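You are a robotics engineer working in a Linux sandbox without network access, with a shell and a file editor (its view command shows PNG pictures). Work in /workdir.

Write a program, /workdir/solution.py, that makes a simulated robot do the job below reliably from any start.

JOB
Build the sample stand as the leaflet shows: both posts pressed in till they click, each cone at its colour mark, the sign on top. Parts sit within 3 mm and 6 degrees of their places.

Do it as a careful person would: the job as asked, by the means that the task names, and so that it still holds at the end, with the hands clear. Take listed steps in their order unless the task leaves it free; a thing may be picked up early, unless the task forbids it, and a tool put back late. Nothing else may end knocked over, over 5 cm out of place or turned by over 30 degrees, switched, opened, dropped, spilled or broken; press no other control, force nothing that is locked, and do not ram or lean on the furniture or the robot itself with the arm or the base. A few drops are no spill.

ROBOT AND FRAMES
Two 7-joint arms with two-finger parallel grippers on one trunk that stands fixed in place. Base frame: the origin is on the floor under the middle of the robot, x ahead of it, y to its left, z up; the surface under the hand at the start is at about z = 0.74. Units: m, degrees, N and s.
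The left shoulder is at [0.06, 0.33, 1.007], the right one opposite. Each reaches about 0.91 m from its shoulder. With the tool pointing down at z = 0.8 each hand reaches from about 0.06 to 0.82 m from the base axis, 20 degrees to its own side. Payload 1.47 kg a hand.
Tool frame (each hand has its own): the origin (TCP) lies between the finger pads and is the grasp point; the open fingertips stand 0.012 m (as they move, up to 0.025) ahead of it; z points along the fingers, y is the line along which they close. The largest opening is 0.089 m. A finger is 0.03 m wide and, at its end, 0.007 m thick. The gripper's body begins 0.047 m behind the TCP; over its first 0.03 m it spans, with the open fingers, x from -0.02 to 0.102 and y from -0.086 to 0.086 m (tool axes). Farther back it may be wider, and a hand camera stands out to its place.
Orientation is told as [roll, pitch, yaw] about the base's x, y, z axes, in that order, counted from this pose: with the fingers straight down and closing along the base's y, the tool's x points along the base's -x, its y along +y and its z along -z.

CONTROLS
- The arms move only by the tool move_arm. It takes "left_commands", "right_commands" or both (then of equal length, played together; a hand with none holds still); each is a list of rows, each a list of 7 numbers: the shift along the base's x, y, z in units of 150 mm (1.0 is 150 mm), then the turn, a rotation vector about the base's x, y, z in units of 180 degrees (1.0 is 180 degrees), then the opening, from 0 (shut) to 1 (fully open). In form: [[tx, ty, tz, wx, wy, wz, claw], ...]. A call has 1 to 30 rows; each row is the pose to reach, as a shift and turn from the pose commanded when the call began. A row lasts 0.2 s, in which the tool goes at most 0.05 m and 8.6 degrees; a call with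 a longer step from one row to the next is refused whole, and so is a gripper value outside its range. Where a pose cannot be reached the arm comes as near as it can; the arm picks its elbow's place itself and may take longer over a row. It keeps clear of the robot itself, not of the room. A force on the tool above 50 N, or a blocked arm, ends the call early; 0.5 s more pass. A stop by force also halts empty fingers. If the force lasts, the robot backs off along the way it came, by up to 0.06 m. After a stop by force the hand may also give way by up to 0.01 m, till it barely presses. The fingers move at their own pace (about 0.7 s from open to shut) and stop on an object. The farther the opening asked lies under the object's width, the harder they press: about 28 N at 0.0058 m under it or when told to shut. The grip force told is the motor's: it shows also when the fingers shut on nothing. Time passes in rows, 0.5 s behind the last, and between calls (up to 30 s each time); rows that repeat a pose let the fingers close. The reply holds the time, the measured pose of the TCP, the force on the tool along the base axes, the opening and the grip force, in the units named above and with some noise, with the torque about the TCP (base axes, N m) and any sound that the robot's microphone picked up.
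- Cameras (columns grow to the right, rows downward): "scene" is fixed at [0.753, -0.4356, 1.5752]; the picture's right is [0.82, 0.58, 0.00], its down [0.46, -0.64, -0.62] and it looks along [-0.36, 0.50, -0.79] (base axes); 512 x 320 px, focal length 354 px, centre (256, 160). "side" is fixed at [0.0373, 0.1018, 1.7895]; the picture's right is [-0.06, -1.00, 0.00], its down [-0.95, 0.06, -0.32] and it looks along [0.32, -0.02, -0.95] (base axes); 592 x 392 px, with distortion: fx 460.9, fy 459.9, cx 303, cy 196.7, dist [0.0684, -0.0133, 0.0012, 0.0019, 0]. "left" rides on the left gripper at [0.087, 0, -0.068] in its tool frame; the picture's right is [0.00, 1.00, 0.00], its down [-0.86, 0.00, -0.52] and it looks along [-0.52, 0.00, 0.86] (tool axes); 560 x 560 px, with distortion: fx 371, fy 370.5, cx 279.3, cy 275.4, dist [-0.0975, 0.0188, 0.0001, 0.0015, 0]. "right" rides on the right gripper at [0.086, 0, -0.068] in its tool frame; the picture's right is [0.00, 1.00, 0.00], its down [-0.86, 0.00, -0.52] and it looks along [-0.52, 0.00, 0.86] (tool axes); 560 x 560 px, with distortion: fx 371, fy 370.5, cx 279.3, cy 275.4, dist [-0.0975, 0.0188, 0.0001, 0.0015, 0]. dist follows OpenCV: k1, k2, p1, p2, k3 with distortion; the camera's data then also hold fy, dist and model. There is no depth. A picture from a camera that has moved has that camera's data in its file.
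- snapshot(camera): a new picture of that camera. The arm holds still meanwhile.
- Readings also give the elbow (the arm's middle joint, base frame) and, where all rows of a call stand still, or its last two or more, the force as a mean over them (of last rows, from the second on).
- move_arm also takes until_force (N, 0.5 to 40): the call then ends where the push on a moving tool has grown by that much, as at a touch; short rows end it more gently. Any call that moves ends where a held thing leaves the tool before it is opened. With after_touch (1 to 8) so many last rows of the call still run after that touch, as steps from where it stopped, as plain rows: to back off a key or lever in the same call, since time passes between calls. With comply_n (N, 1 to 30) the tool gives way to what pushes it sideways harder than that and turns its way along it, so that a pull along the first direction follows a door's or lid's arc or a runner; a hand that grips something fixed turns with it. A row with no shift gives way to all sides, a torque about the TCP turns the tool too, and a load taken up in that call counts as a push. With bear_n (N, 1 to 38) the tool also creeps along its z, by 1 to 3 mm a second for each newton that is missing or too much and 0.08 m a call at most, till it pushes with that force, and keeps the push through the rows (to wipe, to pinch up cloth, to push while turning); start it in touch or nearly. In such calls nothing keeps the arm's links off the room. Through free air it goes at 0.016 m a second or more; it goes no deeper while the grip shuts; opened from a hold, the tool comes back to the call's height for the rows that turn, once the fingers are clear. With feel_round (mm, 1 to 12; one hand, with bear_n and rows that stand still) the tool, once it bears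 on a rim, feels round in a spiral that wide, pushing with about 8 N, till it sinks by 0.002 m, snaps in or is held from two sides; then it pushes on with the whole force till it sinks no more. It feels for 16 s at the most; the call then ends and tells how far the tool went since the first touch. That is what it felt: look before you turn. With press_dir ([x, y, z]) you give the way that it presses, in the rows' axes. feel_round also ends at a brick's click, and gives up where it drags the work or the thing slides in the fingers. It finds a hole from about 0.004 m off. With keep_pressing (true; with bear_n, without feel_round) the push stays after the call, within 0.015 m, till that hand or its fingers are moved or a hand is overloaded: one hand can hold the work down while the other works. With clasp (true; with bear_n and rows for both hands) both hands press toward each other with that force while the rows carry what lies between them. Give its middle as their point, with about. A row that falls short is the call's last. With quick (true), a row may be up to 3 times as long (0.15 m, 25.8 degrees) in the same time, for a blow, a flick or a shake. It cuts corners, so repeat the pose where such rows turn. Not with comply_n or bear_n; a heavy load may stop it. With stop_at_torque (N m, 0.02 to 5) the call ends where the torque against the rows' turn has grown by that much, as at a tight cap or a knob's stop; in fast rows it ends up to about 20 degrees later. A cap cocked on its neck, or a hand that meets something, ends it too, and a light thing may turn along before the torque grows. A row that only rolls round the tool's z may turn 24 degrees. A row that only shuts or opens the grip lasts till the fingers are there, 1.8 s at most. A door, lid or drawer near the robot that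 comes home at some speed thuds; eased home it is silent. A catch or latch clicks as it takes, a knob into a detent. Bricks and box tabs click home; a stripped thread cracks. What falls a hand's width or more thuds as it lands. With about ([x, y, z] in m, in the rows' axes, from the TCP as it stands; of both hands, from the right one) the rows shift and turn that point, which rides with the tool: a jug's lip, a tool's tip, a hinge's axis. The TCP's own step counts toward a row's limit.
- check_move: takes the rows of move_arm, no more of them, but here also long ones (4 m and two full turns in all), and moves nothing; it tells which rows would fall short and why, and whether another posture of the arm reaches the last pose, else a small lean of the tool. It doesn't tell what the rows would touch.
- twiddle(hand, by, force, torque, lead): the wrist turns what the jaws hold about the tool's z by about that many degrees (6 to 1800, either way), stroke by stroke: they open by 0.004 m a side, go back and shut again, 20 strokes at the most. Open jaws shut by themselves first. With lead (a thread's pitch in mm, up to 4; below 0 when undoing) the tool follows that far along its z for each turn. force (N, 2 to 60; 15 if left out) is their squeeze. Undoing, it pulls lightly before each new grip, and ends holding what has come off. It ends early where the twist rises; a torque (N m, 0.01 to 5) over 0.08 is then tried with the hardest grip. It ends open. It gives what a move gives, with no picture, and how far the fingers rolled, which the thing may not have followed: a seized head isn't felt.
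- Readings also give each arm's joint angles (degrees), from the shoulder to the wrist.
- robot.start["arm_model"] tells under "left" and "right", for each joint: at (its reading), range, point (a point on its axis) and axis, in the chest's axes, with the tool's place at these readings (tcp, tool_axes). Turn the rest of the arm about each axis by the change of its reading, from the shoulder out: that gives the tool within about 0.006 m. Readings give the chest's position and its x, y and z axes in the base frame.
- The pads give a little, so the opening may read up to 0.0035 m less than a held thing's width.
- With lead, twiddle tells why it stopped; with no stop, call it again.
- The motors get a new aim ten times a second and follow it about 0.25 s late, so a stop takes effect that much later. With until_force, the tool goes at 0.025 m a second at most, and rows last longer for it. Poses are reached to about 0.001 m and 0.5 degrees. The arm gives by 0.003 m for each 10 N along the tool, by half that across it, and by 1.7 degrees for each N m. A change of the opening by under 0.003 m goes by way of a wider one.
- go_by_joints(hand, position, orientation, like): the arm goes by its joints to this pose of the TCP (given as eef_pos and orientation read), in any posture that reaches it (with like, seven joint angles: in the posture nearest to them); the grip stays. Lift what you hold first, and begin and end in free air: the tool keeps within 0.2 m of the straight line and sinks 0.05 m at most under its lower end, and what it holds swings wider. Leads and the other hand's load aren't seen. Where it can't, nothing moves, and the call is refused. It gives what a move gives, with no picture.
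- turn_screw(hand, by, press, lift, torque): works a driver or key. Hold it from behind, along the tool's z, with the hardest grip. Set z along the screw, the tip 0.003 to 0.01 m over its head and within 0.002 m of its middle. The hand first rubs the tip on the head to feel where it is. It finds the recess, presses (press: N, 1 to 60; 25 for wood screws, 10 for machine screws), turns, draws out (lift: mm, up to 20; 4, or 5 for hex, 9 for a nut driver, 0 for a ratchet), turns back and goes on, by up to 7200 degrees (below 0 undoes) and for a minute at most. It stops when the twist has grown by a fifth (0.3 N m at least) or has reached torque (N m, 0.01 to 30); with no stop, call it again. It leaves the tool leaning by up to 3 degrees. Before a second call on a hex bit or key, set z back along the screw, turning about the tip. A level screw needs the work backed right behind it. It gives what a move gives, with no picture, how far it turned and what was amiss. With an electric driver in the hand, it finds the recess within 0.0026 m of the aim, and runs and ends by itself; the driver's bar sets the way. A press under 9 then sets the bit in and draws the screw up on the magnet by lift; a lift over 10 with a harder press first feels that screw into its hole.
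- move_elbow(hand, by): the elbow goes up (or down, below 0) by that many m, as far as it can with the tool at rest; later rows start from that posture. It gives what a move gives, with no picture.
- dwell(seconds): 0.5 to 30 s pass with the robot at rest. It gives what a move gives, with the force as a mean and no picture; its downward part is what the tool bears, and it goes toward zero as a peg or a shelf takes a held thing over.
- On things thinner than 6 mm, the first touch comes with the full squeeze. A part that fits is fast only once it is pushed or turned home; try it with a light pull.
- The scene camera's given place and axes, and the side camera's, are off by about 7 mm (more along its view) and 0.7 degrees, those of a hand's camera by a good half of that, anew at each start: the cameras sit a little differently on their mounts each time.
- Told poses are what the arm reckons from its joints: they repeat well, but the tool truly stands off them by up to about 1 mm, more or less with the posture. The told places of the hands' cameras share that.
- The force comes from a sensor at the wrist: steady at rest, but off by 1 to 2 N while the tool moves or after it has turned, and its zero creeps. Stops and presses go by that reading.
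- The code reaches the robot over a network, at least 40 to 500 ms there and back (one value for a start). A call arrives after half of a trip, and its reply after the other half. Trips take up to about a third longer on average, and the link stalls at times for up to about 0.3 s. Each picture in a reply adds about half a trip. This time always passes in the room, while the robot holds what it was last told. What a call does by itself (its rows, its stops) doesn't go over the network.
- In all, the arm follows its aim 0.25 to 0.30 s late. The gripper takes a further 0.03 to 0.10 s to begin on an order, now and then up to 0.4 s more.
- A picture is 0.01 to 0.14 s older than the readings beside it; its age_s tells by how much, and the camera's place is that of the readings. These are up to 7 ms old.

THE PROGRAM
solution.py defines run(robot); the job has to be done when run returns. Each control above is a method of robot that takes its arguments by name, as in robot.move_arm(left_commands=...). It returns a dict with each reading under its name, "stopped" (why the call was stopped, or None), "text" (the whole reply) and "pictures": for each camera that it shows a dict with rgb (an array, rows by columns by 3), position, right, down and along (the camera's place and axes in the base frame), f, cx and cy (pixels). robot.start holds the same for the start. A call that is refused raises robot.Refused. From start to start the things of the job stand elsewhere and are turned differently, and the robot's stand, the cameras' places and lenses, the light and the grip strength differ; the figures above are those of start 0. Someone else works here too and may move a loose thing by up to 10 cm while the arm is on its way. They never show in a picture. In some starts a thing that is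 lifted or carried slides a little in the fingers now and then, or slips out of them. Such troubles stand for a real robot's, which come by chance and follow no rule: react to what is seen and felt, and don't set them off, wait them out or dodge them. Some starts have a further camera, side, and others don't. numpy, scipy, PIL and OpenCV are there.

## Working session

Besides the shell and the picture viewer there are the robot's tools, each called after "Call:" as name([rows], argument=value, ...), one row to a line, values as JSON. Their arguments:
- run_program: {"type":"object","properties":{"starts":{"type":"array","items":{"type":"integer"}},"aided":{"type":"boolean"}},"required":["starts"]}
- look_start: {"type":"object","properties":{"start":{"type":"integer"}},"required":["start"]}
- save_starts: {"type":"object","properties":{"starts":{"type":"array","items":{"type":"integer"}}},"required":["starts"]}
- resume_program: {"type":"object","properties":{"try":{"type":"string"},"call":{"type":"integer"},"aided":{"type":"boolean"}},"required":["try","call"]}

Start 0 reads:
clock: 0.0
left_eef_pos: [0.5045, 0.4196, 1.0249]
left_orientation: [0.0, 0.0, 0.1]
left_wrist_force: [0.0, 0.0, 0.0]
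left_ft_torque: [0.0, 0.0, 0.0]
left_opening: 0.0888
left_finger_force: 0.0
left_joint angles: [-92.5, -19.7, 71.7, 112.1, 19.3, 75.2, 153.1]
left_elbow: [0.113, 0.2489, 1.2878]
right_eef_pos: [0.4574, -0.0701, 1.0477]
right_orientation: [0.0, 0.0, 0.0]
right_wrist_force: [0.0, 0.0, 0.0]
right_ft_torque: [0.0, 0.0, 0.0]
right_opening: 0.0888
right_finger_force: 0.1
right_joint angles: [29.2, -0.9, 3.9, 104.7, 0.1, 76.2, -146.9]
right_elbow: [0.1, -0.3038, 1.301]
chest position: [0.0, -0.0001, 1.007]
chest axes: [[1.0, 0.0004, 0.0], [-0.0004, 1.0, 0.0], [0.0, 0.0, 1.0]]
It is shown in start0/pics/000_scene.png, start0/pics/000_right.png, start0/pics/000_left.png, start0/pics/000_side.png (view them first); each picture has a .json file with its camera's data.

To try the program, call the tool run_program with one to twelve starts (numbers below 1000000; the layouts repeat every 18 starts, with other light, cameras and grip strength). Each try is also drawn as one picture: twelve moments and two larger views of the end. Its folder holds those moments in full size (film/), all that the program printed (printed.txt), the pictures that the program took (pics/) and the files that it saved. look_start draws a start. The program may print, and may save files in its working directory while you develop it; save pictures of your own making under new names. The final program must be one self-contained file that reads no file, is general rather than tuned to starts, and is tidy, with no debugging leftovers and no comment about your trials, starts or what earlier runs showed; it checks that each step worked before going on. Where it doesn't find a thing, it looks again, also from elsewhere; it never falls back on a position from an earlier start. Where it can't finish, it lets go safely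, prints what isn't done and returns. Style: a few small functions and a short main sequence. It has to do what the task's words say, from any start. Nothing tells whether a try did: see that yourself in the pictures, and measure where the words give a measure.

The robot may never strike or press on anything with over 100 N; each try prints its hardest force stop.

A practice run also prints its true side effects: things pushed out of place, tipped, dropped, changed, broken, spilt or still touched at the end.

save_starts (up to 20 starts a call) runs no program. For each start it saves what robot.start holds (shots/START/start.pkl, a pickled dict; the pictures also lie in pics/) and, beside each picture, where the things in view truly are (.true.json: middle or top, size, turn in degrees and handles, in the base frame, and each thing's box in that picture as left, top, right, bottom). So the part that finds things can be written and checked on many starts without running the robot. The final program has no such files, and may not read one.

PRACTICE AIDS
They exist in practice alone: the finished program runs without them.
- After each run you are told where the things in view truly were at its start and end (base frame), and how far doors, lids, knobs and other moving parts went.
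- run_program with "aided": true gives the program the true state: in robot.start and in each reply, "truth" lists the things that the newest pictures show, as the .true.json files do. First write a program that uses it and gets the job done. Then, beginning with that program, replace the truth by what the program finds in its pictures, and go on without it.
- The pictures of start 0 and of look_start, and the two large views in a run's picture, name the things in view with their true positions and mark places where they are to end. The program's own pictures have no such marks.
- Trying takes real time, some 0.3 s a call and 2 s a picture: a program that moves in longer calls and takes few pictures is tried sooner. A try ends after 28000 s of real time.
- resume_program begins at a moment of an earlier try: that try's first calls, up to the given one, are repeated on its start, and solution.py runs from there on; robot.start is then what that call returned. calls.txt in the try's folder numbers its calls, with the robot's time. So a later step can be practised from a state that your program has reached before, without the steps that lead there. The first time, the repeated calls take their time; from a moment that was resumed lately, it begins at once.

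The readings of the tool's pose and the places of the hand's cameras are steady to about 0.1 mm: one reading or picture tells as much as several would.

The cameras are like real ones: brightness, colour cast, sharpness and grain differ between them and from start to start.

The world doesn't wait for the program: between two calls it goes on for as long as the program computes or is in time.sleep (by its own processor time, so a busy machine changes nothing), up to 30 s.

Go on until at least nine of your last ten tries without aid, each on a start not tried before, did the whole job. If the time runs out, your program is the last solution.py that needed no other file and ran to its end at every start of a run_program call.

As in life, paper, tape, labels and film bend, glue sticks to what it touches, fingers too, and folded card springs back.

```bash
cd /workdir; ls -laR . | head -50; cat start0/pics/*.json; nproc; free -g; python3 -c "import cv2, scipy, numpy; print(cv2.__version__, scipy.__version__, numpy.__version__)"
```

```text
.:
total 16
drwxr-xr-x  4 agent agent 4096 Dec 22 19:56 .
drwxr-xr-x 22 root  root  4096 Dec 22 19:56 ..
drwxr-xr-x  2 agent agent 4096 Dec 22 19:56 pics
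drwxr-xr-x  3 agent agent 4096 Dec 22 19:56 start0

./pics:
total 8
drwxr-xr-x 2 agent agent 4096 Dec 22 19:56 .
drwxr-xr-x 4 agent agent 4096 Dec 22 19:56 ..

./start0:
total 12
drwxr-xr-x 3 agent agent 4096 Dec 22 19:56 .
drwxr-xr-x 4 agent agent 4096 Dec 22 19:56 ..
drwxr-xr-x 2 agent agent 4096 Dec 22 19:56 pics

./start0/pics:
total 1364
drwxr-xr-x 2 agent agent   4096 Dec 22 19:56 .
drwxr-xr-x 3 agent agent   4096 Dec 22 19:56 ..
-rw-r--r-- 1 agent agent    271 Jan  1  1970 000_left.json
-rw-r--r-- 1 agent agent 348623 Jan  1  1970 000_left.png
-rw-r--r-- 1 agent agent    272 Jan  1  1970 000_right.json
-rw-r--r-- 1 agent agent 351620 Jan  1  1970 000_right.png
-rw-r--r-- 1 agent agent    196 Jan  1  1970 000_scene.json
-rw-r--r-- 1 agent agent 283968 Jan  1  1970 000_scene.png
-rw-r--r-- 1 agent agent    277 Jan  1  1970 000_side.json
-rw-r--r-- 1 agent agent 380559 Jan  1  1970 000_side.png
{"position": [0.4185, 0.4196, 1.0931], "right": [-0.0018, 1.0, -0.0008], "down": [0.856, 0.002, 0.5171], "along": [0.5171, 0.0002, -0.856], "f": 371.0, "cx": 279.3, "cy": 275.4, "fy": 370.5, "dist": [-0.0975, 0.0188, 0.0001, 0.0015, 0], "model": "radial", "age_s": 0.053}{"position": [0.3718, -0.0706, 1.1153], "right": [-0.0011, 1.0, -0.0006], "down": [0.8565, 0.0012, 0.5162], "along": [0.5162, 0.0, -0.8565], "f": 371.0, "cx": 279.3, "cy": 275.4, "fy": 370.5, "dist": [-0.0975, 0.0188, 0.0001, 0.0015, 0], "model": "radial", "age_s": 0.047}{"position": [0.753, -0.4356, 1.5752], "right": [0.8154, 0.5789, 0.0], "down": [0.456, -0.6423, -0.6161], "along": [-0.3566, 0.5023, -0.7877], "f": 353.7, "cx": 256.0, "cy": 160.0, "age_s": 0.062}{"position": [0.0373, 0.1018, 1.7895], "right": [-0.0644, -0.9979, 0.0], "down": [-0.9465, 0.0611, -0.3169], "along": [0.3162, -0.0204, -0.9485], "f":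 460.9, "cx": 303.0, "cy": 196.7, "fy": 459.9, "dist": [0.0684, -0.0133, 0.0012, 0.0019, 0], "model": "radial", "age_s": 0.073}2
               total        used        free      shared  buff/cache   available
Mem:               3           0           3           0           0           3
Swap:              0           0           0
4.12.0 1.16.1 2.3.5
```

View /workdir/start0/pics/000_scene.png

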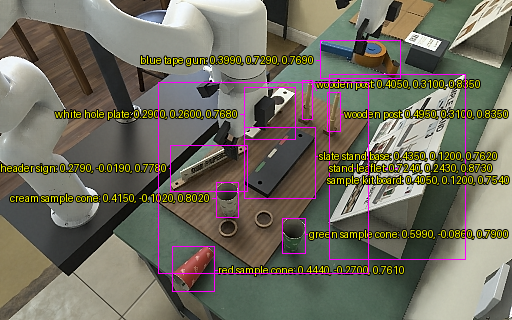

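View /workdir/start0/pics/000_right.png

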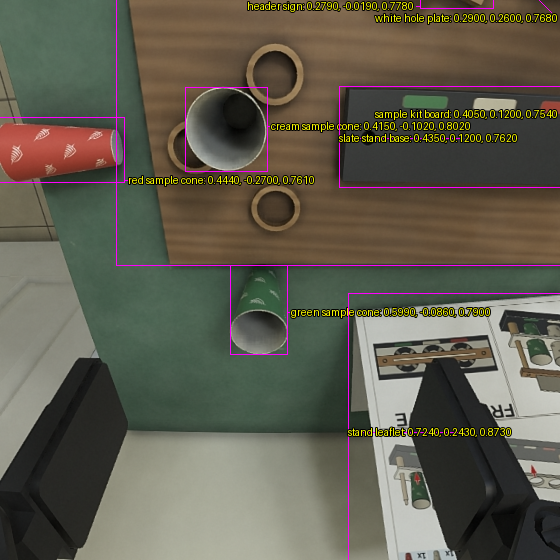

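View /workdir/start0/pics/000_left.png

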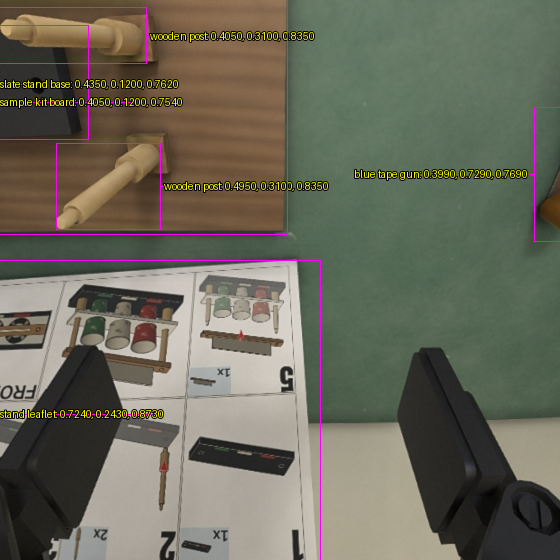

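View /workdir/start0/pics/000_side.png

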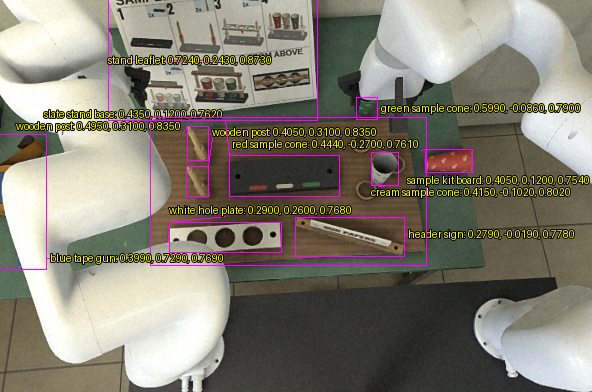

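Call:
save_starts(starts=[0,1,2,3,4,5,6,7,8,9,10,11,12,13,14,15,16,17])

```text
shots/0: start.pkl, pics/000_scene.true.json, pics/000_right.true.json, pics/000_left.true.json, pics/000_side.true.json
shots/1: start.pkl, pics/000_scene.true.json, pics/000_right.true.json, pics/000_left.true.json, pics/000_side.true.json
shots/2: start.pkl, pics/000_scene.true.json, pics/000_right.true.json, pics/000_left.true.json, pics/000_side.true.json
shots/3: start.pkl, pics/000_scene.true.json, pics/000_right.true.json, pics/000_left.true.json, pics/000_side.true.json
shots/4: start.pkl, pics/000_scene.true.json, pics/000_right.true.json, pics/000_left.true.json, pics/000_side.true.json
shots/5: start.pkl, pics/000_scene.true.json, pics/000_right.true.json, pics/000_left.true.json, pics/000_side.true.json
shots/6: start.pkl, pics/000_scene.true.json, pics/000_right.true.json, pics/000_left.true.json, pics/000_side.true.json
shots/7: start.pkl, pics/000_scene.true.json, pics/000_right.true.json, pics/000_left.true.json, pics/000_side.true.json
shots/8: start.pkl, pics/000_scene.true.json, pics/000_right.true.json, pics/000_left.true.json, pics/000_side.true.json
shots/9: start.pkl, pics/000_scene.true.json, pics/000_right.true.json, pics/000_left.true.json, pics/000_side.true.json
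shots/10: start.pkl, pics/000_scene.true.json, pics/000_right.true.json, pics/000_left.true.json, pics/000_side.true.json
shots/11: start.pkl, pics/000_scene.true.json, pics/000_right.true.json, pics/000_left.true.json, pics/000_side.true.json
shots/12: start.pkl, pics/000_scene.true.json, pics/000_right.true.json, pics/000_left.true.json, pics/000_side.true.json
shots/13: start.pkl, pics/000_scene.true.json, pics/000_right.true.json, pics/000_left.true.json, pics/000_side.true.json
shots/14: start.pkl, pics/000_scene.true.json, pics/000_right.true.json, pics/000_left.true.json, pics/000_side.true.json
shots/15: start.pkl, pics/000_scene.true.json, pics/000_right.true.json, pics/000_left.true.json, pics/000_side.true.json
shots/16: start.pkl, pics/000_scene.true.json, pics/000_right.true.json, pics/000_left.true.json, pics/000_side.true.json
shots/17: start.pkl, pics/000_scene.true.json, pics/000_right.true.json, pics/000_left.true.json, pics/000_side.true.json
```

```bash
cd /workdir; ls shots shots/0 shots/0/pics; cat shots/0/pics/*side*.true.json; python3 -c "
import pickle
d=pickle.load(open('shots/0/start.pkl','rb'))
for k,v in d.items():
    if k!='pictures': print(k,v)
for c,p in d['pictures'].items(): print(c,{k:v for k,v in p.items() if k!='rgb'})
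"
```

```text
shots:
0
1
10
11
12
13
14
15
16
17
2
3
4
5
6
7
8
9

shots/0:
pics
start.pkl

shots/0/pics:
000_left.json
000_left.png
000_left.true.json
000_right.json
000_right.png
000_right.true.json
000_scene.json
000_scene.png
000_scene.true.json
000_side.json
000_side.png
000_side.true.json
{"time_s": 0.0, "things": [{"name": "white hole plate", "centre": [0.29, 0.26, 0.768], "size": [0.248, 0.058, 0.008], "yaw": -90.0, "tilt": 0, "foot_top_z": [0.764, 0.772], "box": [169, 222, 281, 252]}, {"name": "red sample cone", "centre": [0.444, -0.27, 0.761], "size": [0.054, 0.054, 0.1], "yaw": -160.0, "tilt": 84, "foot_top_z": [0.723, 0.799], "box": [425, 149, 472, 172]}, {"name": "cream sample cone", "centre": [0.415, -0.102, 0.802], "size": [0.054, 0.054, 0.1], "yaw": 120.0, "tilt": 0, "foot_top_z": [0.752, 0.852], "box": [371, 152, 398, 185]}, {"name": "green sample cone", "centre": [0.599, -0.086, 0.79], "size": [0.054, 0.054, 0.1], "yaw": -110.0, "tilt": 0, "foot_top_z": [0.74, 0.84], "box": [356, 97, 377, 119]}, {"name": "header sign", "centre": [0.279, -0.019, 0.778], "size": [0.248, 0.022, 0.052], "yaw": 71.0, "tilt": 0, "foot_top_z": [0.752, 0.804], "box": [295, 217, 404, 256]}, {"name": "wooden post", "centre": [0.405, 0.31, 0.835], "size": [0.022, 0.022, 0.163], "yaw": -90.0, "tilt": 0, "foot_top_z": [0.754, 0.917], "box": [186, 166, 208, 196]}, {"name": "wooden post", "centre": [0.495, 0.31, 0.835], "size": [0.022, 0.022, 0.163], "yaw": -90.0, "tilt": 0, "foot_top_z": [0.754, 0.917], "box": [187, 126, 208, 160]}, {"name": "stand leaflet", "centre": [0.724, 0.243, 0.873], "size": [0.42, 0.193, 0.265], "yaw": -85.0, "tilt": 0, "foot_top_z": [0.74, 1.005], "box": [108, -3, 317, 120]}, {"name": "slate stand base", "centre": [0.435, 0.12, 0.762], "size": [0.256, 0.08,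 0.02], "yaw": -90.0, "tilt": 0, "foot_top_z": [0.752, 0.772], "box": [229, 155, 339, 196]}, {"name": "sample kit board", "centre": [0.405, 0.12, 0.754], "size": [0.62, 0.34, 0.028], "yaw": -90.0, "tilt": 0, "foot_top_z": [0.74, 0.768], "box": [150, 117, 426, 265]}, {"name": "blue tape gun", "centre": [0.399, 0.729, 0.769], "size": [0.307, 0.125, 0.058], "yaw": 10.0, "tilt": 0, "foot_top_z": [0.74, 0.798], "handles": [[0.31, 0.696, 0.769]], "box": [-1, 134, 46, 269]}]}stopped None
text clock: 0.0
left_eef_pos: [0.5045, 0.4196, 1.0249]
left_orientation: [0.0, 0.0, 0.1]
left_wrist_force: [0.0, 0.0, 0.0]
left_ft_torque: [0.0, 0.0, 0.0]
left_opening: 0.0888
left_finger_force: 0.0
left_joint angles: [-92.5, -19.7, 71.7, 112.1, 19.3, 75.2, 153.1]
left_elbow: [0.113, 0.2489, 1.2878]
right_eef_pos: [0.4574, -0.0701, 1.0477]
right_orientation: [0.0, 0.0, 0.0]
right_wrist_force: [0.0, 0.0, 0.0]
right_ft_torque: [0.0, 0.0, 0.0]
right_opening: 0.0888
right_finger_force: 0.1
right_joint angles: [29.2, -0.9, 3.9, 104.7, 0.1, 76.2, -146.9]
right_elbow: [0.1, -0.3038, 1.301]
chest position: [0.0, -0.0001, 1.007]
chest axes: [[1.0, 0.0004, 0.0], [-0.0004, 1.0, 0.0], [0.0, 0.0, 1.0]]
clock 0.0
left_eef_pos [0.5045, 0.4196, 1.0249]
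left_orientation [0.0, 0.0, 0.1]
left_wrist_force [0.0, 0.0, 0.0]
left_ft_torque [0.0, 0.0, 0.0]
left_opening 0.0888
left_finger_force 0.0
left_joint angles [-92.5, -19.7, 71.7, 112.1, 19.3, 75.2, 153.1]
left_elbow [0.113, 0.2489, 1.2878]
right_eef_pos [0.4574, -0.0701, 1.0477]
right_orientation [0.0, 0.0, 0.0]
right_wrist_force [0.0, 0.0, 0.0]
right_ft_torque [0.0, 0.0, 0.0]
right_opening 0.0888
right_finger_force 0.1
right_joint angles [29.2, -0.9, 3.9, 104.7, 0.1, 76.2, -146.9]
right_elbow [0.1, -0.3038, 1.301]
chest position [0.0, -0.0001, 1.007]
chest axes [[1.0, 0.0004, 0.0], [-0.0004, 1.0, 0.0], [0.0, 0.0, 1.0]]
arm_model {'left': {'at': [-92.46, -19.68, 71.67, 112.07, 19.33, 75.15, 153.06], 'range': [[-175.0, 175.0], [-116.0, 118.0], [-175.0, 175.0], [-3.0, 181.0], [-175.0, 175.0], [-95.0, 178.0], [-175.0, 175.0]], 'point': [[0.06, 0.33, 0.0], [0.06, 0.33, 0.0], [0.0642, 0.2314, 0.2759], [0.1134, 0.2491, 0.2814], [0.4368, 0.3849, 0.2646], [0.4368, 0.3849, 0.2646], [0.5046, 0.4193, 0.1677]], 'axis': [[0.0, 0.0, -1.0], [-0.9991, -0.0429, 0.0], [-0.0144, 0.3365, -0.9416], [-0.3526, 0.8795, 0.3197], [-0.8617, -0.4384, 0.2556], [-0.4535, 0.8912, -0.0003], [-0.0007, 0.0, 1.0]], 'slides': [False, False, False, False, False, False, False], 'tcp': [0.5047, 0.4193, 0.0179], 'tool_axes': [[-1.0, -0.0005, -0.0007], [-0.0005, 1.0, 0.0], [0.0007, 0.0, -1.0]]}, 'right': {'at': [29.21, -0.92, 3.92, 104.73, 0.07, 76.19, -146.89], 'range': [[-175.0, 175.0], [-116.0, 118.0], [-175.0, 175.0], [-3.0, 181.0], [-175.0, 175.0], [-95.0, 178.0], [-175.0, 175.0]], 'point': [[0.06, -0.33, 0.0], [0.06, -0.33, 0.0], [0.0559, -0.3323, 0.293], [0.0999, -0.3036, 0.2938], [0.3939, -0.1118, 0.2873], [0.3939, -0.1118, 0.2873], [0.4575, -0.0702, 0.1903]], 'axis': [[0.0, 0.0, 1.0], [-0.488, 0.8728, 0.0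], [-0.014, -0.0078, 0.9999], [-0.5465, 0.8375, -0.0011], [0.8134, 0.5305, -0.2388], [-0.5462, 0.8376, 0.0002], [-0.0002, 0.0001, -1.0]], 'slides': [False, False, False, False, False, False, False], 'tcp': [0.4575, -0.0702, 0.0405], 'tool_axes': [[-1.0, 0.0001, 0.0002], [0.0001, 1.0, 0.0001], [-0.0002, 0.0001, -1.0]]}}
scene {'position': array([ 0.753 , -0.4356,  1.5752]), 'right': array([0.8154, 0.5789, 0.    ]), 'down': array([ 0.456 , -0.6423, -0.6161]), 'along': array([-0.3566,  0.5023, -0.7877]), 'f': 353.7, 'cx': 256.0, 'cy': 160.0, 'age_s': 0.062}
right {'position': array([ 0.3718, -0.0706,  1.1153]), 'right': array([-1.1e-03,  1.0e+00, -6.0e-04]), 'down': array([0.8565, 0.0012, 0.5162]), 'along': array([ 0.5162,  0.    , -0.8565]), 'f': 371.0, 'cx': 279.3, 'cy': 275.4, 'fy': 370.5, 'dist': array([-0.0975,  0.0188,  0.0001,  0.0015,  0.    ]), 'model': 'radial', 'age_s': 0.047}
left {'position': array([0.4185, 0.4196, 1.0931]), 'right': array([-1.8e-03,  1.0e+00, -8.0e-04]), 'down': array([0.856 , 0.002 , 0.5171]), 'along': array([ 5.171e-01,  2.000e-04, -8.560e-01]), 'f': 371.0, 'cx': 279.3, 'cy': 275.4, 'fy': 370.5, 'dist': array([-0.0975,  0.0188,  0.0001,  0.0015,  0.    ]), 'model': 'radial', 'age_s': 0.053}
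side {'position': array([0.0373, 0.1018, 1.7895]), 'right': array([-0.0644, -0.9979,  0.    ]), 'down': array([-0.9465,  0.0611, -0.3169]), 'along': array([ 0.3162, -0.0204, -0.9485]), 'f': 460.9, 'cx': 303.0, 'cy': 196.7, 'fy': 459.9, 'dist': array([ 0.0684, -0.0133,  0.0012,  0.0019,  0.    ]), 'model': 'radial', 'age_s': 0.073}
```

```bash
cd /workdir; cat > tab.py <<'E'
import json,glob,pickle,sys
for s in range(18):
    th={}
    for f in glob.glob(f'shots/{s}/pics/*.true.json'):
        for t in json.load(open(f))['things']:
            th[(t['name'],tuple(t['centre']))]=t
    d=pickle.load(open(f'shots/{s}/start.pkl','rb'))
    print('==',s,list(d['pictures']),d['left_eef_pos'],d['right_eef_pos'],d['chest position'], d['left_orientation'], d['right_orientation'])
    for k in sorted(th):
        t=th[k]; print('   ',t['name'],t['centre'],t['size'],t['yaw'],t['tilt'],t['foot_top_z'])
E
python3 tab.py
```

```text
== 0 ['scene', 'right', 'left', 'side'] [0.5045, 0.4196, 1.0249] [0.4574, -0.0701, 1.0477] [0.0, -0.0001, 1.007] [0.0, 0.0, 0.1] [0.0, 0.0, 0.0]
    blue tape gun [0.399, 0.729, 0.769] [0.307, 0.125, 0.058] 10.0 0 [0.74, 0.798]
    cream sample cone [0.415, -0.102, 0.802] [0.054, 0.054, 0.1] 120.0 0 [0.752, 0.852]
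    green sample cone [0.599, -0.086, 0.79] [0.054, 0.054, 0.1] -110.0 0 [0.74, 0.84]
    header sign [0.279, -0.019, 0.778] [0.248, 0.022, 0.052] 71.0 0 [0.752, 0.804]
    red sample cone [0.444, -0.27, 0.761] [0.054, 0.054, 0.1] -160.0 84 [0.723, 0.799]
    sample kit board [0.405, 0.12, 0.754] [0.62, 0.34, 0.028] -90.0 0 [0.74, 0.768]
    slate stand base [0.435, 0.12, 0.762] [0.256, 0.08, 0.02] -90.0 0 [0.752, 0.772]
    stand leaflet [0.724, 0.243, 0.873] [0.42, 0.193, 0.265] -85.0 0 [0.74, 1.005]
    white hole plate [0.29, 0.26, 0.768] [0.248, 0.058, 0.008] -90.0 0 [0.764, 0.772]
    wooden post [0.405, 0.31, 0.835] [0.022, 0.022, 0.163] -90.0 0 [0.754, 0.917]
    wooden post [0.495, 0.31, 0.835] [0.022, 0.022, 0.163] -90.0 0 [0.754, 0.917]
== 1 ['scene', 'right', 'left', 'side'] [0.3794, 0.0984, 1.0841] [0.4139, -0.2071, 1.0515] [0.0, 0.0001, 1.007] [0.0, 0.0, 0.1] [0.0, -0.1, 0.0]
    cream sample cone [0.406, -0.26, 0.802] [0.054, 0.054, 0.1] 36.0 0 [0.752, 0.852]
    green sample cone [0.557, -0.242, 0.802] [0.054, 0.054, 0.1] -5.0 0 [0.752, 0.852]
    header sign [0.29, -0.18, 0.778] [0.248, 0.022, 0.052] -90.0 0 [0.752, 0.804]
    red sample cone [0.469, -0.361, 0.79] [0.054, 0.054, 0.1] -24.0 0 [0.74, 0.84]
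    sample kit board [0.405, -0.03, 0.754] [0.62, 0.34, 0.028] -90.0 0 [0.74, 0.768]
    slate stand base [0.435, -0.03, 0.762] [0.256, 0.08, 0.02] -90.0 0 [0.752, 0.772]
    stand leaflet [0.727, 0.079, 0.873] [0.42, 0.193, 0.265] -85.0 0 [0.74, 1.005]
    white hole plate [0.29, 0.11, 0.768] [0.248, 0.058, 0.008] -90.0 0 [0.764, 0.772]
    wooden post [0.405, 0.16, 0.835] [0.022, 0.022, 0.163] -90.0 0 [0.754, 0.917]
    wooden post [0.495, 0.16, 0.835] [0.022, 0.022, 0.163] -90.0 0 [0.754, 0.917]
== 2 ['scene', 'right', 'left', 'side'] [0.456, 0.2781, 1.0039] [0.482, -0.0864, 1.0483] [-0.0, -0.0001, 1.0069] [0.0, 0.0, 0.0] [0.0, 0.0, 0.0]
    cream sample cone [0.468, -0.141, 0.802] [0.054, 0.054, 0.1] -38.0 0 [0.752, 0.852]
    green sample cone [0.588, -0.12, 0.802] [0.054, 0.054, 0.1] -153.0 0 [0.752, 0.852]
    header sign [0.39, -0.03, 0.778] [0.248, 0.022, 0.052] -90.0 0 [0.752, 0.804]
    red sample cone [0.54, -0.242, 0.79] [0.054, 0.054, 0.1] 45.0 0 [0.74, 0.84]
    sample kit board [0.505, 0.12, 0.754] [0.62, 0.34, 0.028] -90.0 0 [0.74, 0.768]
    slate stand base [0.535, 0.12, 0.762] [0.256, 0.08, 0.02] -90.0 0 [0.752, 0.772]
    stand leaflet [0.803, 0.161, 0.873] [0.42, 0.193, 0.265] -94.0 0 [0.74, 1.005]
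    white hole plate [0.39, 0.26, 0.768] [0.248, 0.058, 0.008] -90.0 0 [0.764, 0.772]
    wooden post [0.505, 0.31, 0.835] [0.022, 0.022, 0.163] -90.0 0 [0.754, 0.917]
    wooden post [0.595, 0.31, 0.835] [0.022, 0.022, 0.163] -90.0 0 [0.754, 0.917]
== 3 ['scene', 'right', 'left', 'side'] [0.3782, 0.2661, 1.1007] [0.3863, -0.0657, 1.0655] [-0.0001, -0.0001, 1.0069] [-0.1, -0.1, -0.1] [0.0, 0.0, 0.0]
    cream sample cone [0.385, -0.12, 0.802] [0.054, 0.054, 0.1] -90.0 0 [0.752, 0.852]
    green sample cone [0.649, -0.121, 0.761] [0.054, 0.054, 0.1] 93.0 84 [0.721, 0.802]
    header sign [0.309, -0.096, 0.778] [0.248, 0.022, 0.052] 100.0 0 [0.752, 0.804]
    red sample cone [0.473, -0.148, 0.802] [0.054, 0.054, 0.1] 12.0 0 [0.752, 0.852]
    sample kit board [0.405, 0.07, 0.754] [0.62, 0.34, 0.028] -90.0 0 [0.74, 0.768]
    slate stand base [0.435, 0.07, 0.762] [0.256, 0.08, 0.02] -90.0 0 [0.752, 0.772]
    white hole plate [0.29, 0.21, 0.768] [0.248, 0.058, 0.008] -90.0 0 [0.764, 0.772]
    wooden post [0.405, 0.26, 0.835] [0.022, 0.022, 0.163] -90.0 0 [0.754, 0.917]
    wooden post [0.495, 0.26, 0.835] [0.022, 0.022, 0.163] -90.0 0 [0.754, 0.917]
== 4 ['scene', 'right', 'left', 'side'] [0.3868, 0.2549, 1.0805] [0.4406, -0.1423, 1.0368] [0.0, 0.0, 1.007] [0.1, -0.1, 0.2] [0.0, 0.0, 0.0]
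    cream sample cone [0.385, -0.12, 0.802] [0.054, 0.054, 0.1] -90.0 0 [0.752, 0.852]
    green sample cone [0.522, -0.162, 0.802] [0.054, 0.054, 0.1] 94.0 0 [0.752, 0.852]
    header sign [0.29, -0.08, 0.778] [0.248, 0.022, 0.052] -90.0 0 [0.752, 0.804]
    red sample cone [0.445, -0.195, 0.802] [0.054, 0.054, 0.1] -90.0 0 [0.752, 0.852]
    sample kit board [0.405, 0.07, 0.754] [0.62, 0.34, 0.028] -90.0 0 [0.74, 0.768]
    slate stand base [0.435, 0.07, 0.762] [0.256, 0.08, 0.02] -90.0 0 [0.752, 0.772]
    stand leaflet [0.717, 0.137, 0.873] [0.42, 0.193, 0.265] -95.0 0 [0.74, 1.005]
    white hole plate [0.29, 0.21, 0.768] [0.248, 0.058, 0.008] -90.0 0 [0.764, 0.772]
    wooden post [0.405, 0.26, 0.835] [0.022, 0.022, 0.163] -90.0 0 [0.754, 0.917]
    wooden post [0.495, 0.26, 0.835] [0.022, 0.022, 0.163] -90.0 0 [0.754, 0.917]
== 5 ['scene', 'right', 'left', 'side'] [0.3804, 0.0923, 1.1027] [0.5787, -0.3106, 1.0199] [-0.0001, -0.0001, 1.007] [0.0, 0.0, 0.0] [0.0, 0.0, -0.1]
    cream sample cone [0.385, -0.22, 0.802] [0.054, 0.054, 0.1] -90.0 0 [0.752, 0.852]
    green sample cone [0.553, -0.233, 0.802] [0.054, 0.054, 0.1] -75.0 0 [0.752, 0.852]
    header sign [0.29, -0.18, 0.778] [0.248, 0.022, 0.052] -90.0 0 [0.752, 0.804]
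    red sample cone [0.463, -0.254, 0.802] [0.054, 0.054, 0.1] 32.0 0 [0.752, 0.852]
    sample kit board [0.405, -0.03, 0.754] [0.62, 0.34, 0.028] -90.0 0 [0.74, 0.768]
    slate stand base [0.435, -0.03, 0.762] [0.256, 0.08, 0.02] -90.0 0 [0.752, 0.772]
    stand leaflet [0.741, -0.051, 0.873] [0.42, 0.193, 0.265] -92.0 0 [0.74, 1.005]
    white hole plate [0.29, 0.11, 0.768] [0.248, 0.058, 0.008] -90.0 0 [0.764, 0.772]
    wooden post [0.405, 0.16, 0.835] [0.022, 0.022, 0.163] -90.0 0 [0.754, 0.917]
    wooden post [0.495, 0.16, 0.835] [0.022, 0.022, 0.163] -90.0 0 [0.754, 0.917]
== 6 ['scene', 'right', 'left', 'side'] [0.4699, 0.2573, 0.9939] [0.4307, -0.1705, 1.0365] [0.0001, -0.0001, 1.0071] [-0.1, 0.1, 0.1] [-0.1, 0.0, 0.2]
    blue tape gun [0.499, 0.629, 0.769] [0.307, 0.125, 0.058] 10.0 0 [0.74, 0.798]
    cream sample cone [0.434, -0.21, 0.802] [0.054, 0.054, 0.1] 88.0 0 [0.752, 0.852]
    green sample cone [0.629, -0.12, 0.802] [0.054, 0.054, 0.1] 51.0 0 [0.752, 0.852]
    header sign [0.353, -0.12, 0.778] [0.248, 0.022, 0.052] -102.0 0 [0.752, 0.804]
    red sample cone [0.531, -0.316, 0.79] [0.054, 0.054, 0.1] 110.0 0 [0.74, 0.84]
    sample kit board [0.505, 0.02, 0.754] [0.62, 0.34, 0.028] -90.0 0 [0.74, 0.768]
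    slate stand base [0.535, 0.02, 0.762] [0.256, 0.08, 0.02] -90.0 0 [0.752, 0.772]
    white hole plate [0.39, 0.16, 0.768] [0.248, 0.058, 0.008] -90.0 0 [0.764, 0.772]
    wooden post [0.505, 0.21, 0.835] [0.022, 0.022, 0.163] -90.0 0 [0.754, 0.917]
    wooden post [0.595, 0.21, 0.835] [0.022, 0.022, 0.163] -90.0 0 [0.754, 0.917]
== 7 ['scene', 'right', 'left', 'side'] [0.4121, 0.2109, 1.0576] [0.4336, -0.1627, 1.0061] [-0.0001, -0.0, 1.0069] [0.0, 0.0, 0.1] [0.0, 0.0, -0.1]
    cream sample cone [0.44, -0.175, 0.802] [0.054, 0.054, 0.1] -56.0 0 [0.752, 0.852]
    green sample cone [0.545, -0.209, 0.802] [0.054, 0.054, 0.1] -55.0 0 [0.752, 0.852]
    header sign [0.29, -0.13, 0.778] [0.248, 0.022, 0.052] -90.0 0 [0.752, 0.804]
    red sample cone [0.474, -0.329, 0.79] [0.054, 0.054, 0.1] -110.0 0 [0.74, 0.84]
    sample kit board [0.405, 0.02, 0.754] [0.62, 0.34, 0.028] -90.0 0 [0.74, 0.768]
    slate stand base [0.435, 0.02, 0.762] [0.256, 0.08, 0.02] -90.0 0 [0.752, 0.772]
    stand leaflet [0.774, 0.03, 0.873] [0.42, 0.193, 0.265] -90.0 0 [0.74, 1.005]
    white hole plate [0.29, 0.16, 0.768] [0.248, 0.058, 0.008] -90.0 0 [0.764, 0.772]
    wooden post [0.405, 0.21, 0.835] [0.022, 0.022, 0.163] -90.0 0 [0.754, 0.917]
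    wooden post [0.495, 0.21, 0.835] [0.022, 0.022, 0.163] -90.0 0 [0.754, 0.917]
== 8 ['scene', 'right', 'left', 'side'] [0.3805, 0.0914, 1.0996] [0.6088, -0.2727, 0.9945] [0.0001, 0.0001, 1.0069] [0.0, 0.0, 0.1] [0.1, -0.1, 0.0]
    cream sample cone [0.385, -0.22, 0.802] [0.054, 0.054, 0.1] -90.0 0 [0.752, 0.852]
    green sample cone [0.567, -0.23, 0.802] [0.054, 0.054, 0.1] 143.0 0 [0.752, 0.852]
    header sign [0.304, -0.193, 0.778] [0.248, 0.022, 0.052] -95.0 0 [0.752, 0.804]
    red sample cone [0.478, -0.326, 0.802] [0.054, 0.054, 0.1] 117.0 0 [0.752, 0.852]
    sample kit board [0.405, -0.03, 0.754] [0.62, 0.34, 0.028] -90.0 0 [0.74, 0.768]
    slate stand base [0.435, -0.03, 0.762] [0.256, 0.08, 0.02] -90.0 0 [0.752, 0.772]
    stand leaflet [0.755, -0.109, 0.873] [0.42, 0.193, 0.265] -92.0 0 [0.74, 1.005]
    white hole plate [0.29, 0.11, 0.768] [0.248, 0.058, 0.008] -90.0 0 [0.764, 0.772]
    wooden post [0.405, 0.16, 0.835] [0.022, 0.022, 0.163] -90.0 0 [0.754, 0.917]
    wooden post [0.495, 0.16, 0.835] [0.022, 0.022, 0.163] -90.0 0 [0.754, 0.917]
== 9 ['scene', 'right', 'left', 'side'] [0.3847, 0.0729, 1.0917] [0.389, -0.3244, 1.0703] [0.0001, -0.0, 1.0069] [0.0, 0.0, 0.1] [0.0, -0.1, 0.1]
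    cream sample cone [0.344, -0.283, 0.802] [0.054, 0.054, 0.1] -71.0 0 [0.752, 0.852]
    green sample cone [0.546, -0.264, 0.802] [0.054, 0.054, 0.1] -121.0 0 [0.752, 0.852]
    header sign [0.29, -0.23, 0.778] [0.248, 0.022, 0.052] -90.0 0 [0.752, 0.804]
    red sample cone [0.5, -0.456, 0.761] [0.054, 0.054, 0.1] -163.0 84 [0.726, 0.797]
    sample kit board [0.405, -0.08, 0.754] [0.62, 0.34, 0.028] -90.0 0 [0.74, 0.768]
    slate stand base [0.435, -0.08, 0.762] [0.256, 0.08, 0.02] -90.0 0 [0.752, 0.772]
    white hole plate [0.29, 0.06, 0.768] [0.248, 0.058, 0.008] -90.0 0 [0.764, 0.772]
    wooden post [0.405, 0.11, 0.835] [0.022, 0.022, 0.163] -90.0 0 [0.754, 0.917]
    wooden post [0.495, 0.11, 0.835] [0.022, 0.022, 0.163] -90.0 0 [0.754, 0.917]
== 10 ['scene', 'right', 'left', 'side'] [0.3776, 0.1024, 1.1008] [0.4225, -0.2682, 1.0598] [0.0001, -0.0, 1.0067] [0.0, -0.1, 0.0] [0.0, 0.0, 0.1]
    cream sample cone [0.365, -0.256, 0.802] [0.054, 0.054, 0.1] 95.0 0 [0.752, 0.852]
    green sample cone [0.563, -0.263, 0.802] [0.054, 0.054, 0.1] 35.0 0 [0.752, 0.852]
    header sign [0.29, -0.18, 0.778] [0.248, 0.022, 0.052] -90.0 0 [0.752, 0.804]
    red sample cone [0.477, -0.328, 0.802] [0.054, 0.054, 0.1] 6.0 0 [0.752, 0.852]
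    sample kit board [0.405, -0.03, 0.754] [0.62, 0.34, 0.028] -90.0 0 [0.74, 0.768]
    slate stand base [0.435, -0.03, 0.762] [0.256, 0.08, 0.02] -90.0 0 [0.752, 0.772]
    stand leaflet [0.731, -0.081, 0.873] [0.42, 0.193, 0.265] -85.0 0 [0.74, 1.005]
    white hole plate [0.29, 0.11, 0.768] [0.248, 0.058, 0.008] -90.0 0 [0.764, 0.772]
    wooden post [0.405, 0.16, 0.835] [0.022, 0.022, 0.163] -90.0 0 [0.754, 0.917]
    wooden post [0.495, 0.16, 0.835] [0.022, 0.022, 0.163] -90.0 0 [0.754, 0.917]
== 11 ['scene', 'right', 'left', 'side'] [0.3813, 0.0908, 1.0616] [0.4096, -0.2153, 1.0219] [0.0002, -0.0, 1.0071] [-0.1, 0.0, 0.2] [0.0, -0.1, 0.0]
    cream sample cone [0.385, -0.22, 0.802] [0.054, 0.054, 0.1] -90.0 0 [0.752, 0.852]
    green sample cone [0.568, -0.25, 0.802] [0.054, 0.054, 0.1] 80.0 0 [0.752, 0.852]
    header sign [0.311, -0.161, 0.778] [0.248, 0.022, 0.052] -91.0 0 [0.752, 0.804]
    red sample cone [0.471, -0.332, 0.802] [0.054, 0.054, 0.1] -54.0 0 [0.752, 0.852]
    sample kit board [0.405, -0.03, 0.754] [0.62, 0.34, 0.028] -90.0 0 [0.74, 0.768]
    slate stand base [0.435, -0.03, 0.762] [0.256, 0.08, 0.02] -90.0 0 [0.752, 0.772]
    stand leaflet [0.754, -0.015, 0.873] [0.42, 0.193, 0.265] -93.0 0 [0.74, 1.005]
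    white hole plate [0.29, 0.11, 0.768] [0.248, 0.058, 0.008] -90.0 0 [0.764, 0.772]
    wooden post [0.405, 0.16, 0.835] [0.022, 0.022, 0.163] -90.0 0 [0.754, 0.917]
    wooden post [0.495, 0.16, 0.835] [0.022, 0.022, 0.163] -90.0 0 [0.754, 0.917]
== 12 ['scene', 'right', 'left', 'side'] [0.3843, 0.0739, 1.0724] [0.4353, -0.3033, 1.0039] [-0.0001, -0.0001, 1.007] [0.1, 0.1, 0.0] [-0.1, -0.1, 0.2]
    cream sample cone [0.346, -0.284, 0.802] [0.054, 0.054, 0.1] -169.0 0 [0.752, 0.852]
    green sample cone [0.511, -0.345, 0.802] [0.054, 0.054, 0.1] -132.0 0 [0.752, 0.852]
    header sign [0.29, -0.23, 0.778] [0.248, 0.022, 0.052] -90.0 0 [0.752, 0.804]
    red sample cone [0.426, -0.409, 0.79] [0.054, 0.054, 0.1] 103.0 0 [0.74, 0.84]
    sample kit board [0.405, -0.08, 0.754] [0.62, 0.34, 0.028] -90.0 0 [0.74, 0.768]
    slate stand base [0.435, -0.08, 0.762] [0.256, 0.08, 0.02] -90.0 0 [0.752, 0.772]
    stand leaflet [0.718, -0.196, 0.873] [0.42, 0.193, 0.265] -82.0 0 [0.74, 1.005]
    white hole plate [0.29, 0.06, 0.768] [0.248, 0.058, 0.008] -90.0 0 [0.764, 0.772]
    wooden post [0.405, 0.11, 0.835] [0.022, 0.022, 0.163] -90.0 0 [0.754, 0.917]
    wooden post [0.495, 0.11, 0.835] [0.022, 0.022, 0.163] -90.0 0 [0.754, 0.917]
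== 13 ['scene', 'right', 'left', 'side'] [0.3792, 0.0982, 1.097] [0.4127, -0.2689, 1.1031] [-0.0, -0.0, 1.0071] [-0.1, -0.1, 0.1] [0.0, 0.0, 0.1]
    cream sample cone [0.398, -0.28, 0.802] [0.054, 0.054, 0.1] -104.0 0 [0.752, 0.852]
    green sample cone [0.616, -0.253, 0.802] [0.054, 0.054, 0.1] -45.0 0 [0.752, 0.852]
    header sign [0.34, -0.18, 0.778] [0.248, 0.022, 0.052] -90.0 0 [0.752, 0.804]
    red sample cone [0.478, -0.376, 0.79] [0.054, 0.054, 0.1] 76.0 0 [0.74, 0.84]
    sample kit board [0.455, -0.03, 0.754] [0.62, 0.34, 0.028] -90.0 0 [0.74, 0.768]
    slate stand base [0.485, -0.03, 0.762] [0.256, 0.08, 0.02] -90.0 0 [0.752, 0.772]
    white hole plate [0.34, 0.11, 0.768] [0.248, 0.058, 0.008] -90.0 0 [0.764, 0.772]
    wooden post [0.455, 0.16, 0.835] [0.022, 0.022, 0.163] -90.0 0 [0.754, 0.917]
    wooden post [0.545, 0.16, 0.835] [0.022, 0.022, 0.163] -90.0 0 [0.754, 0.917]
== 14 ['scene', 'right', 'left', 'side'] [0.4036, 0.227, 1.0785] [0.4311, -0.1693, 1.0383] [-0.0, -0.0, 1.007] [0.0, -0.1, 0.0] [0.0, 0.0, 0.0]
    cream sample cone [0.385, -0.17, 0.802] [0.054, 0.054, 0.1] -90.0 0 [0.752, 0.852]
    green sample cone [0.57, -0.216, 0.802] [0.054, 0.054, 0.1] -10.0 0 [0.752, 0.852]
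    header sign [0.29, -0.13, 0.778] [0.248, 0.022, 0.052] -90.0 0 [0.752, 0.804]
    red sample cone [0.486, -0.366, 0.761] [0.054, 0.054, 0.1] 121.0 84 [0.728, 0.795]
    sample kit board [0.405, 0.02, 0.754] [0.62, 0.34, 0.028] -90.0 0 [0.74, 0.768]
    slate stand base [0.435, 0.02, 0.762] [0.256, 0.08, 0.02] -90.0 0 [0.752, 0.772]
    white hole plate [0.29, 0.16, 0.768] [0.248, 0.058, 0.008] -90.0 0 [0.764, 0.772]
    wooden post [0.405, 0.21, 0.835] [0.022, 0.022, 0.163] -90.0 0 [0.754, 0.917]
    wooden post [0.495, 0.21, 0.835] [0.022, 0.022, 0.163] -90.0 0 [0.754, 0.917]
== 15 ['scene', 'right', 'left', 'side'] [0.4088, 0.2174, 1.0782] [0.4268, -0.1795, 1.0736] [0.0, -0.0001, 1.0071] [-0.1, 0.0, 0.3] [0.0, 0.0, 0.0]
    cream sample cone [0.385, -0.17, 0.802] [0.054, 0.054, 0.1] -90.0 0 [0.752, 0.852]
    green sample cone [0.568, -0.169, 0.802] [0.054, 0.054, 0.1] -55.0 0 [0.752, 0.852]
    header sign [0.29, -0.13, 0.778] [0.248, 0.022, 0.052] -90.0 0 [0.752, 0.804]
    red sample cone [0.445, -0.245, 0.802] [0.054, 0.054, 0.1] -90.0 0 [0.752, 0.852]
    sample kit board [0.405, 0.02, 0.754] [0.62, 0.34, 0.028] -90.0 0 [0.74, 0.768]
    slate stand base [0.435, 0.02, 0.762] [0.256, 0.08, 0.02] -90.0 0 [0.752, 0.772]
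    stand leaflet [0.758, 0.114, 0.873] [0.42, 0.193, 0.265] -86.0 0 [0.74, 1.005]
    white hole plate [0.29, 0.16, 0.768] [0.248, 0.058, 0.008] -90.0 0 [0.764, 0.772]
    wooden post [0.405, 0.21, 0.835] [0.022, 0.022, 0.163] -90.0 0 [0.754, 0.917]
    wooden post [0.495, 0.21, 0.835] [0.022, 0.022, 0.163] -90.0 0 [0.754, 0.917]
== 16 ['scene', 'right', 'left', 'side'] [0.4207, 0.1923, 1.0199] [0.4341, -0.161, 1.0582] [-0.0, 0.0001, 1.0069] [0.0, 0.0, -0.1] [-0.1, -0.1, 0.1]
    cream sample cone [0.385, -0.17, 0.802] [0.054, 0.054, 0.1] -90.0 0 [0.752, 0.852]
    green sample cone [0.644, -0.108, 0.761] [0.054, 0.054, 0.1] 108.0 84 [0.72, 0.803]
    header sign [0.29, -0.13, 0.778] [0.248, 0.022, 0.052] -90.0 0 [0.752, 0.804]
    red sample cone [0.471, -0.322, 0.79] [0.054, 0.054, 0.1] 57.0 0 [0.74, 0.84]
    sample kit board [0.405, 0.02, 0.754] [0.62, 0.34, 0.028] -90.0 0 [0.74, 0.768]
    slate stand base [0.435, 0.02, 0.762] [0.256, 0.08, 0.02] -90.0 0 [0.752, 0.772]
    stand leaflet [0.71, 0.132, 0.873] [0.42, 0.193, 0.265] -87.0 0 [0.74, 1.005]
    white hole plate [0.29, 0.16, 0.768] [0.248, 0.058, 0.008] -90.0 0 [0.764, 0.772]
    wooden post [0.405, 0.21, 0.835] [0.022, 0.022, 0.163] -90.0 0 [0.754, 0.917]
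    wooden post [0.495, 0.21, 0.835] [0.022, 0.022, 0.163] -90.0 0 [0.754, 0.917]
== 17 ['scene', 'right', 'left', 'side'] [0.4735, 0.2468, 1.0087] [0.4403, -0.1434, 1.0639] [-0.0, 0.0001, 1.0069] [0.1, -0.1, 0.0] [0.1, -0.1, -0.1]
    cream sample cone [0.443, -0.17, 0.802] [0.054, 0.054, 0.1] -152.0 0 [0.752, 0.852]
    green sample cone [0.593, -0.208, 0.79] [0.054, 0.054, 0.1] 94.0 0 [0.74, 0.84]
    header sign [0.29, -0.13, 0.778] [0.248, 0.022, 0.052] -90.0 0 [0.752, 0.804]
    red sample cone [0.465, -0.358, 0.761] [0.054, 0.054, 0.1] -4.0 84 [0.718, 0.805]
    sample kit board [0.405, 0.02, 0.754] [0.62, 0.34, 0.028] -90.0 0 [0.74, 0.768]
    slate stand base [0.435, 0.02, 0.762] [0.256, 0.08, 0.02] -90.0 0 [0.752, 0.772]
    stand leaflet [0.751, 0.035, 0.873] [0.42, 0.193, 0.265] -86.0 0 [0.74, 1.005]
    white hole plate [0.29, 0.16, 0.768] [0.248, 0.058, 0.008] -90.0 0 [0.764, 0.772]
    wooden post [0.405, 0.21, 0.835] [0.022, 0.022, 0.163] -90.0 0 [0.754, 0.917]
    wooden post [0.495, 0.21, 0.835] [0.022, 0.022, 0.163] -90.0 0 [0.754, 0.917]
```

```bash
cd /workdir; mkdir -p v; python3 -c "
import cv2,numpy as np
for k,rng in enumerate([range(0,9),range(9,18)]):
    ims=[cv2.imread(f'shots/{s}/pics/000_scene.png') for s in rng]
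    cv2.imwrite(f'v/scene{k}.png',np.vstack([np.hstack(ims[i*3:i*3+3]) for i in range(3)]))
"
```

```text
(no output)
```

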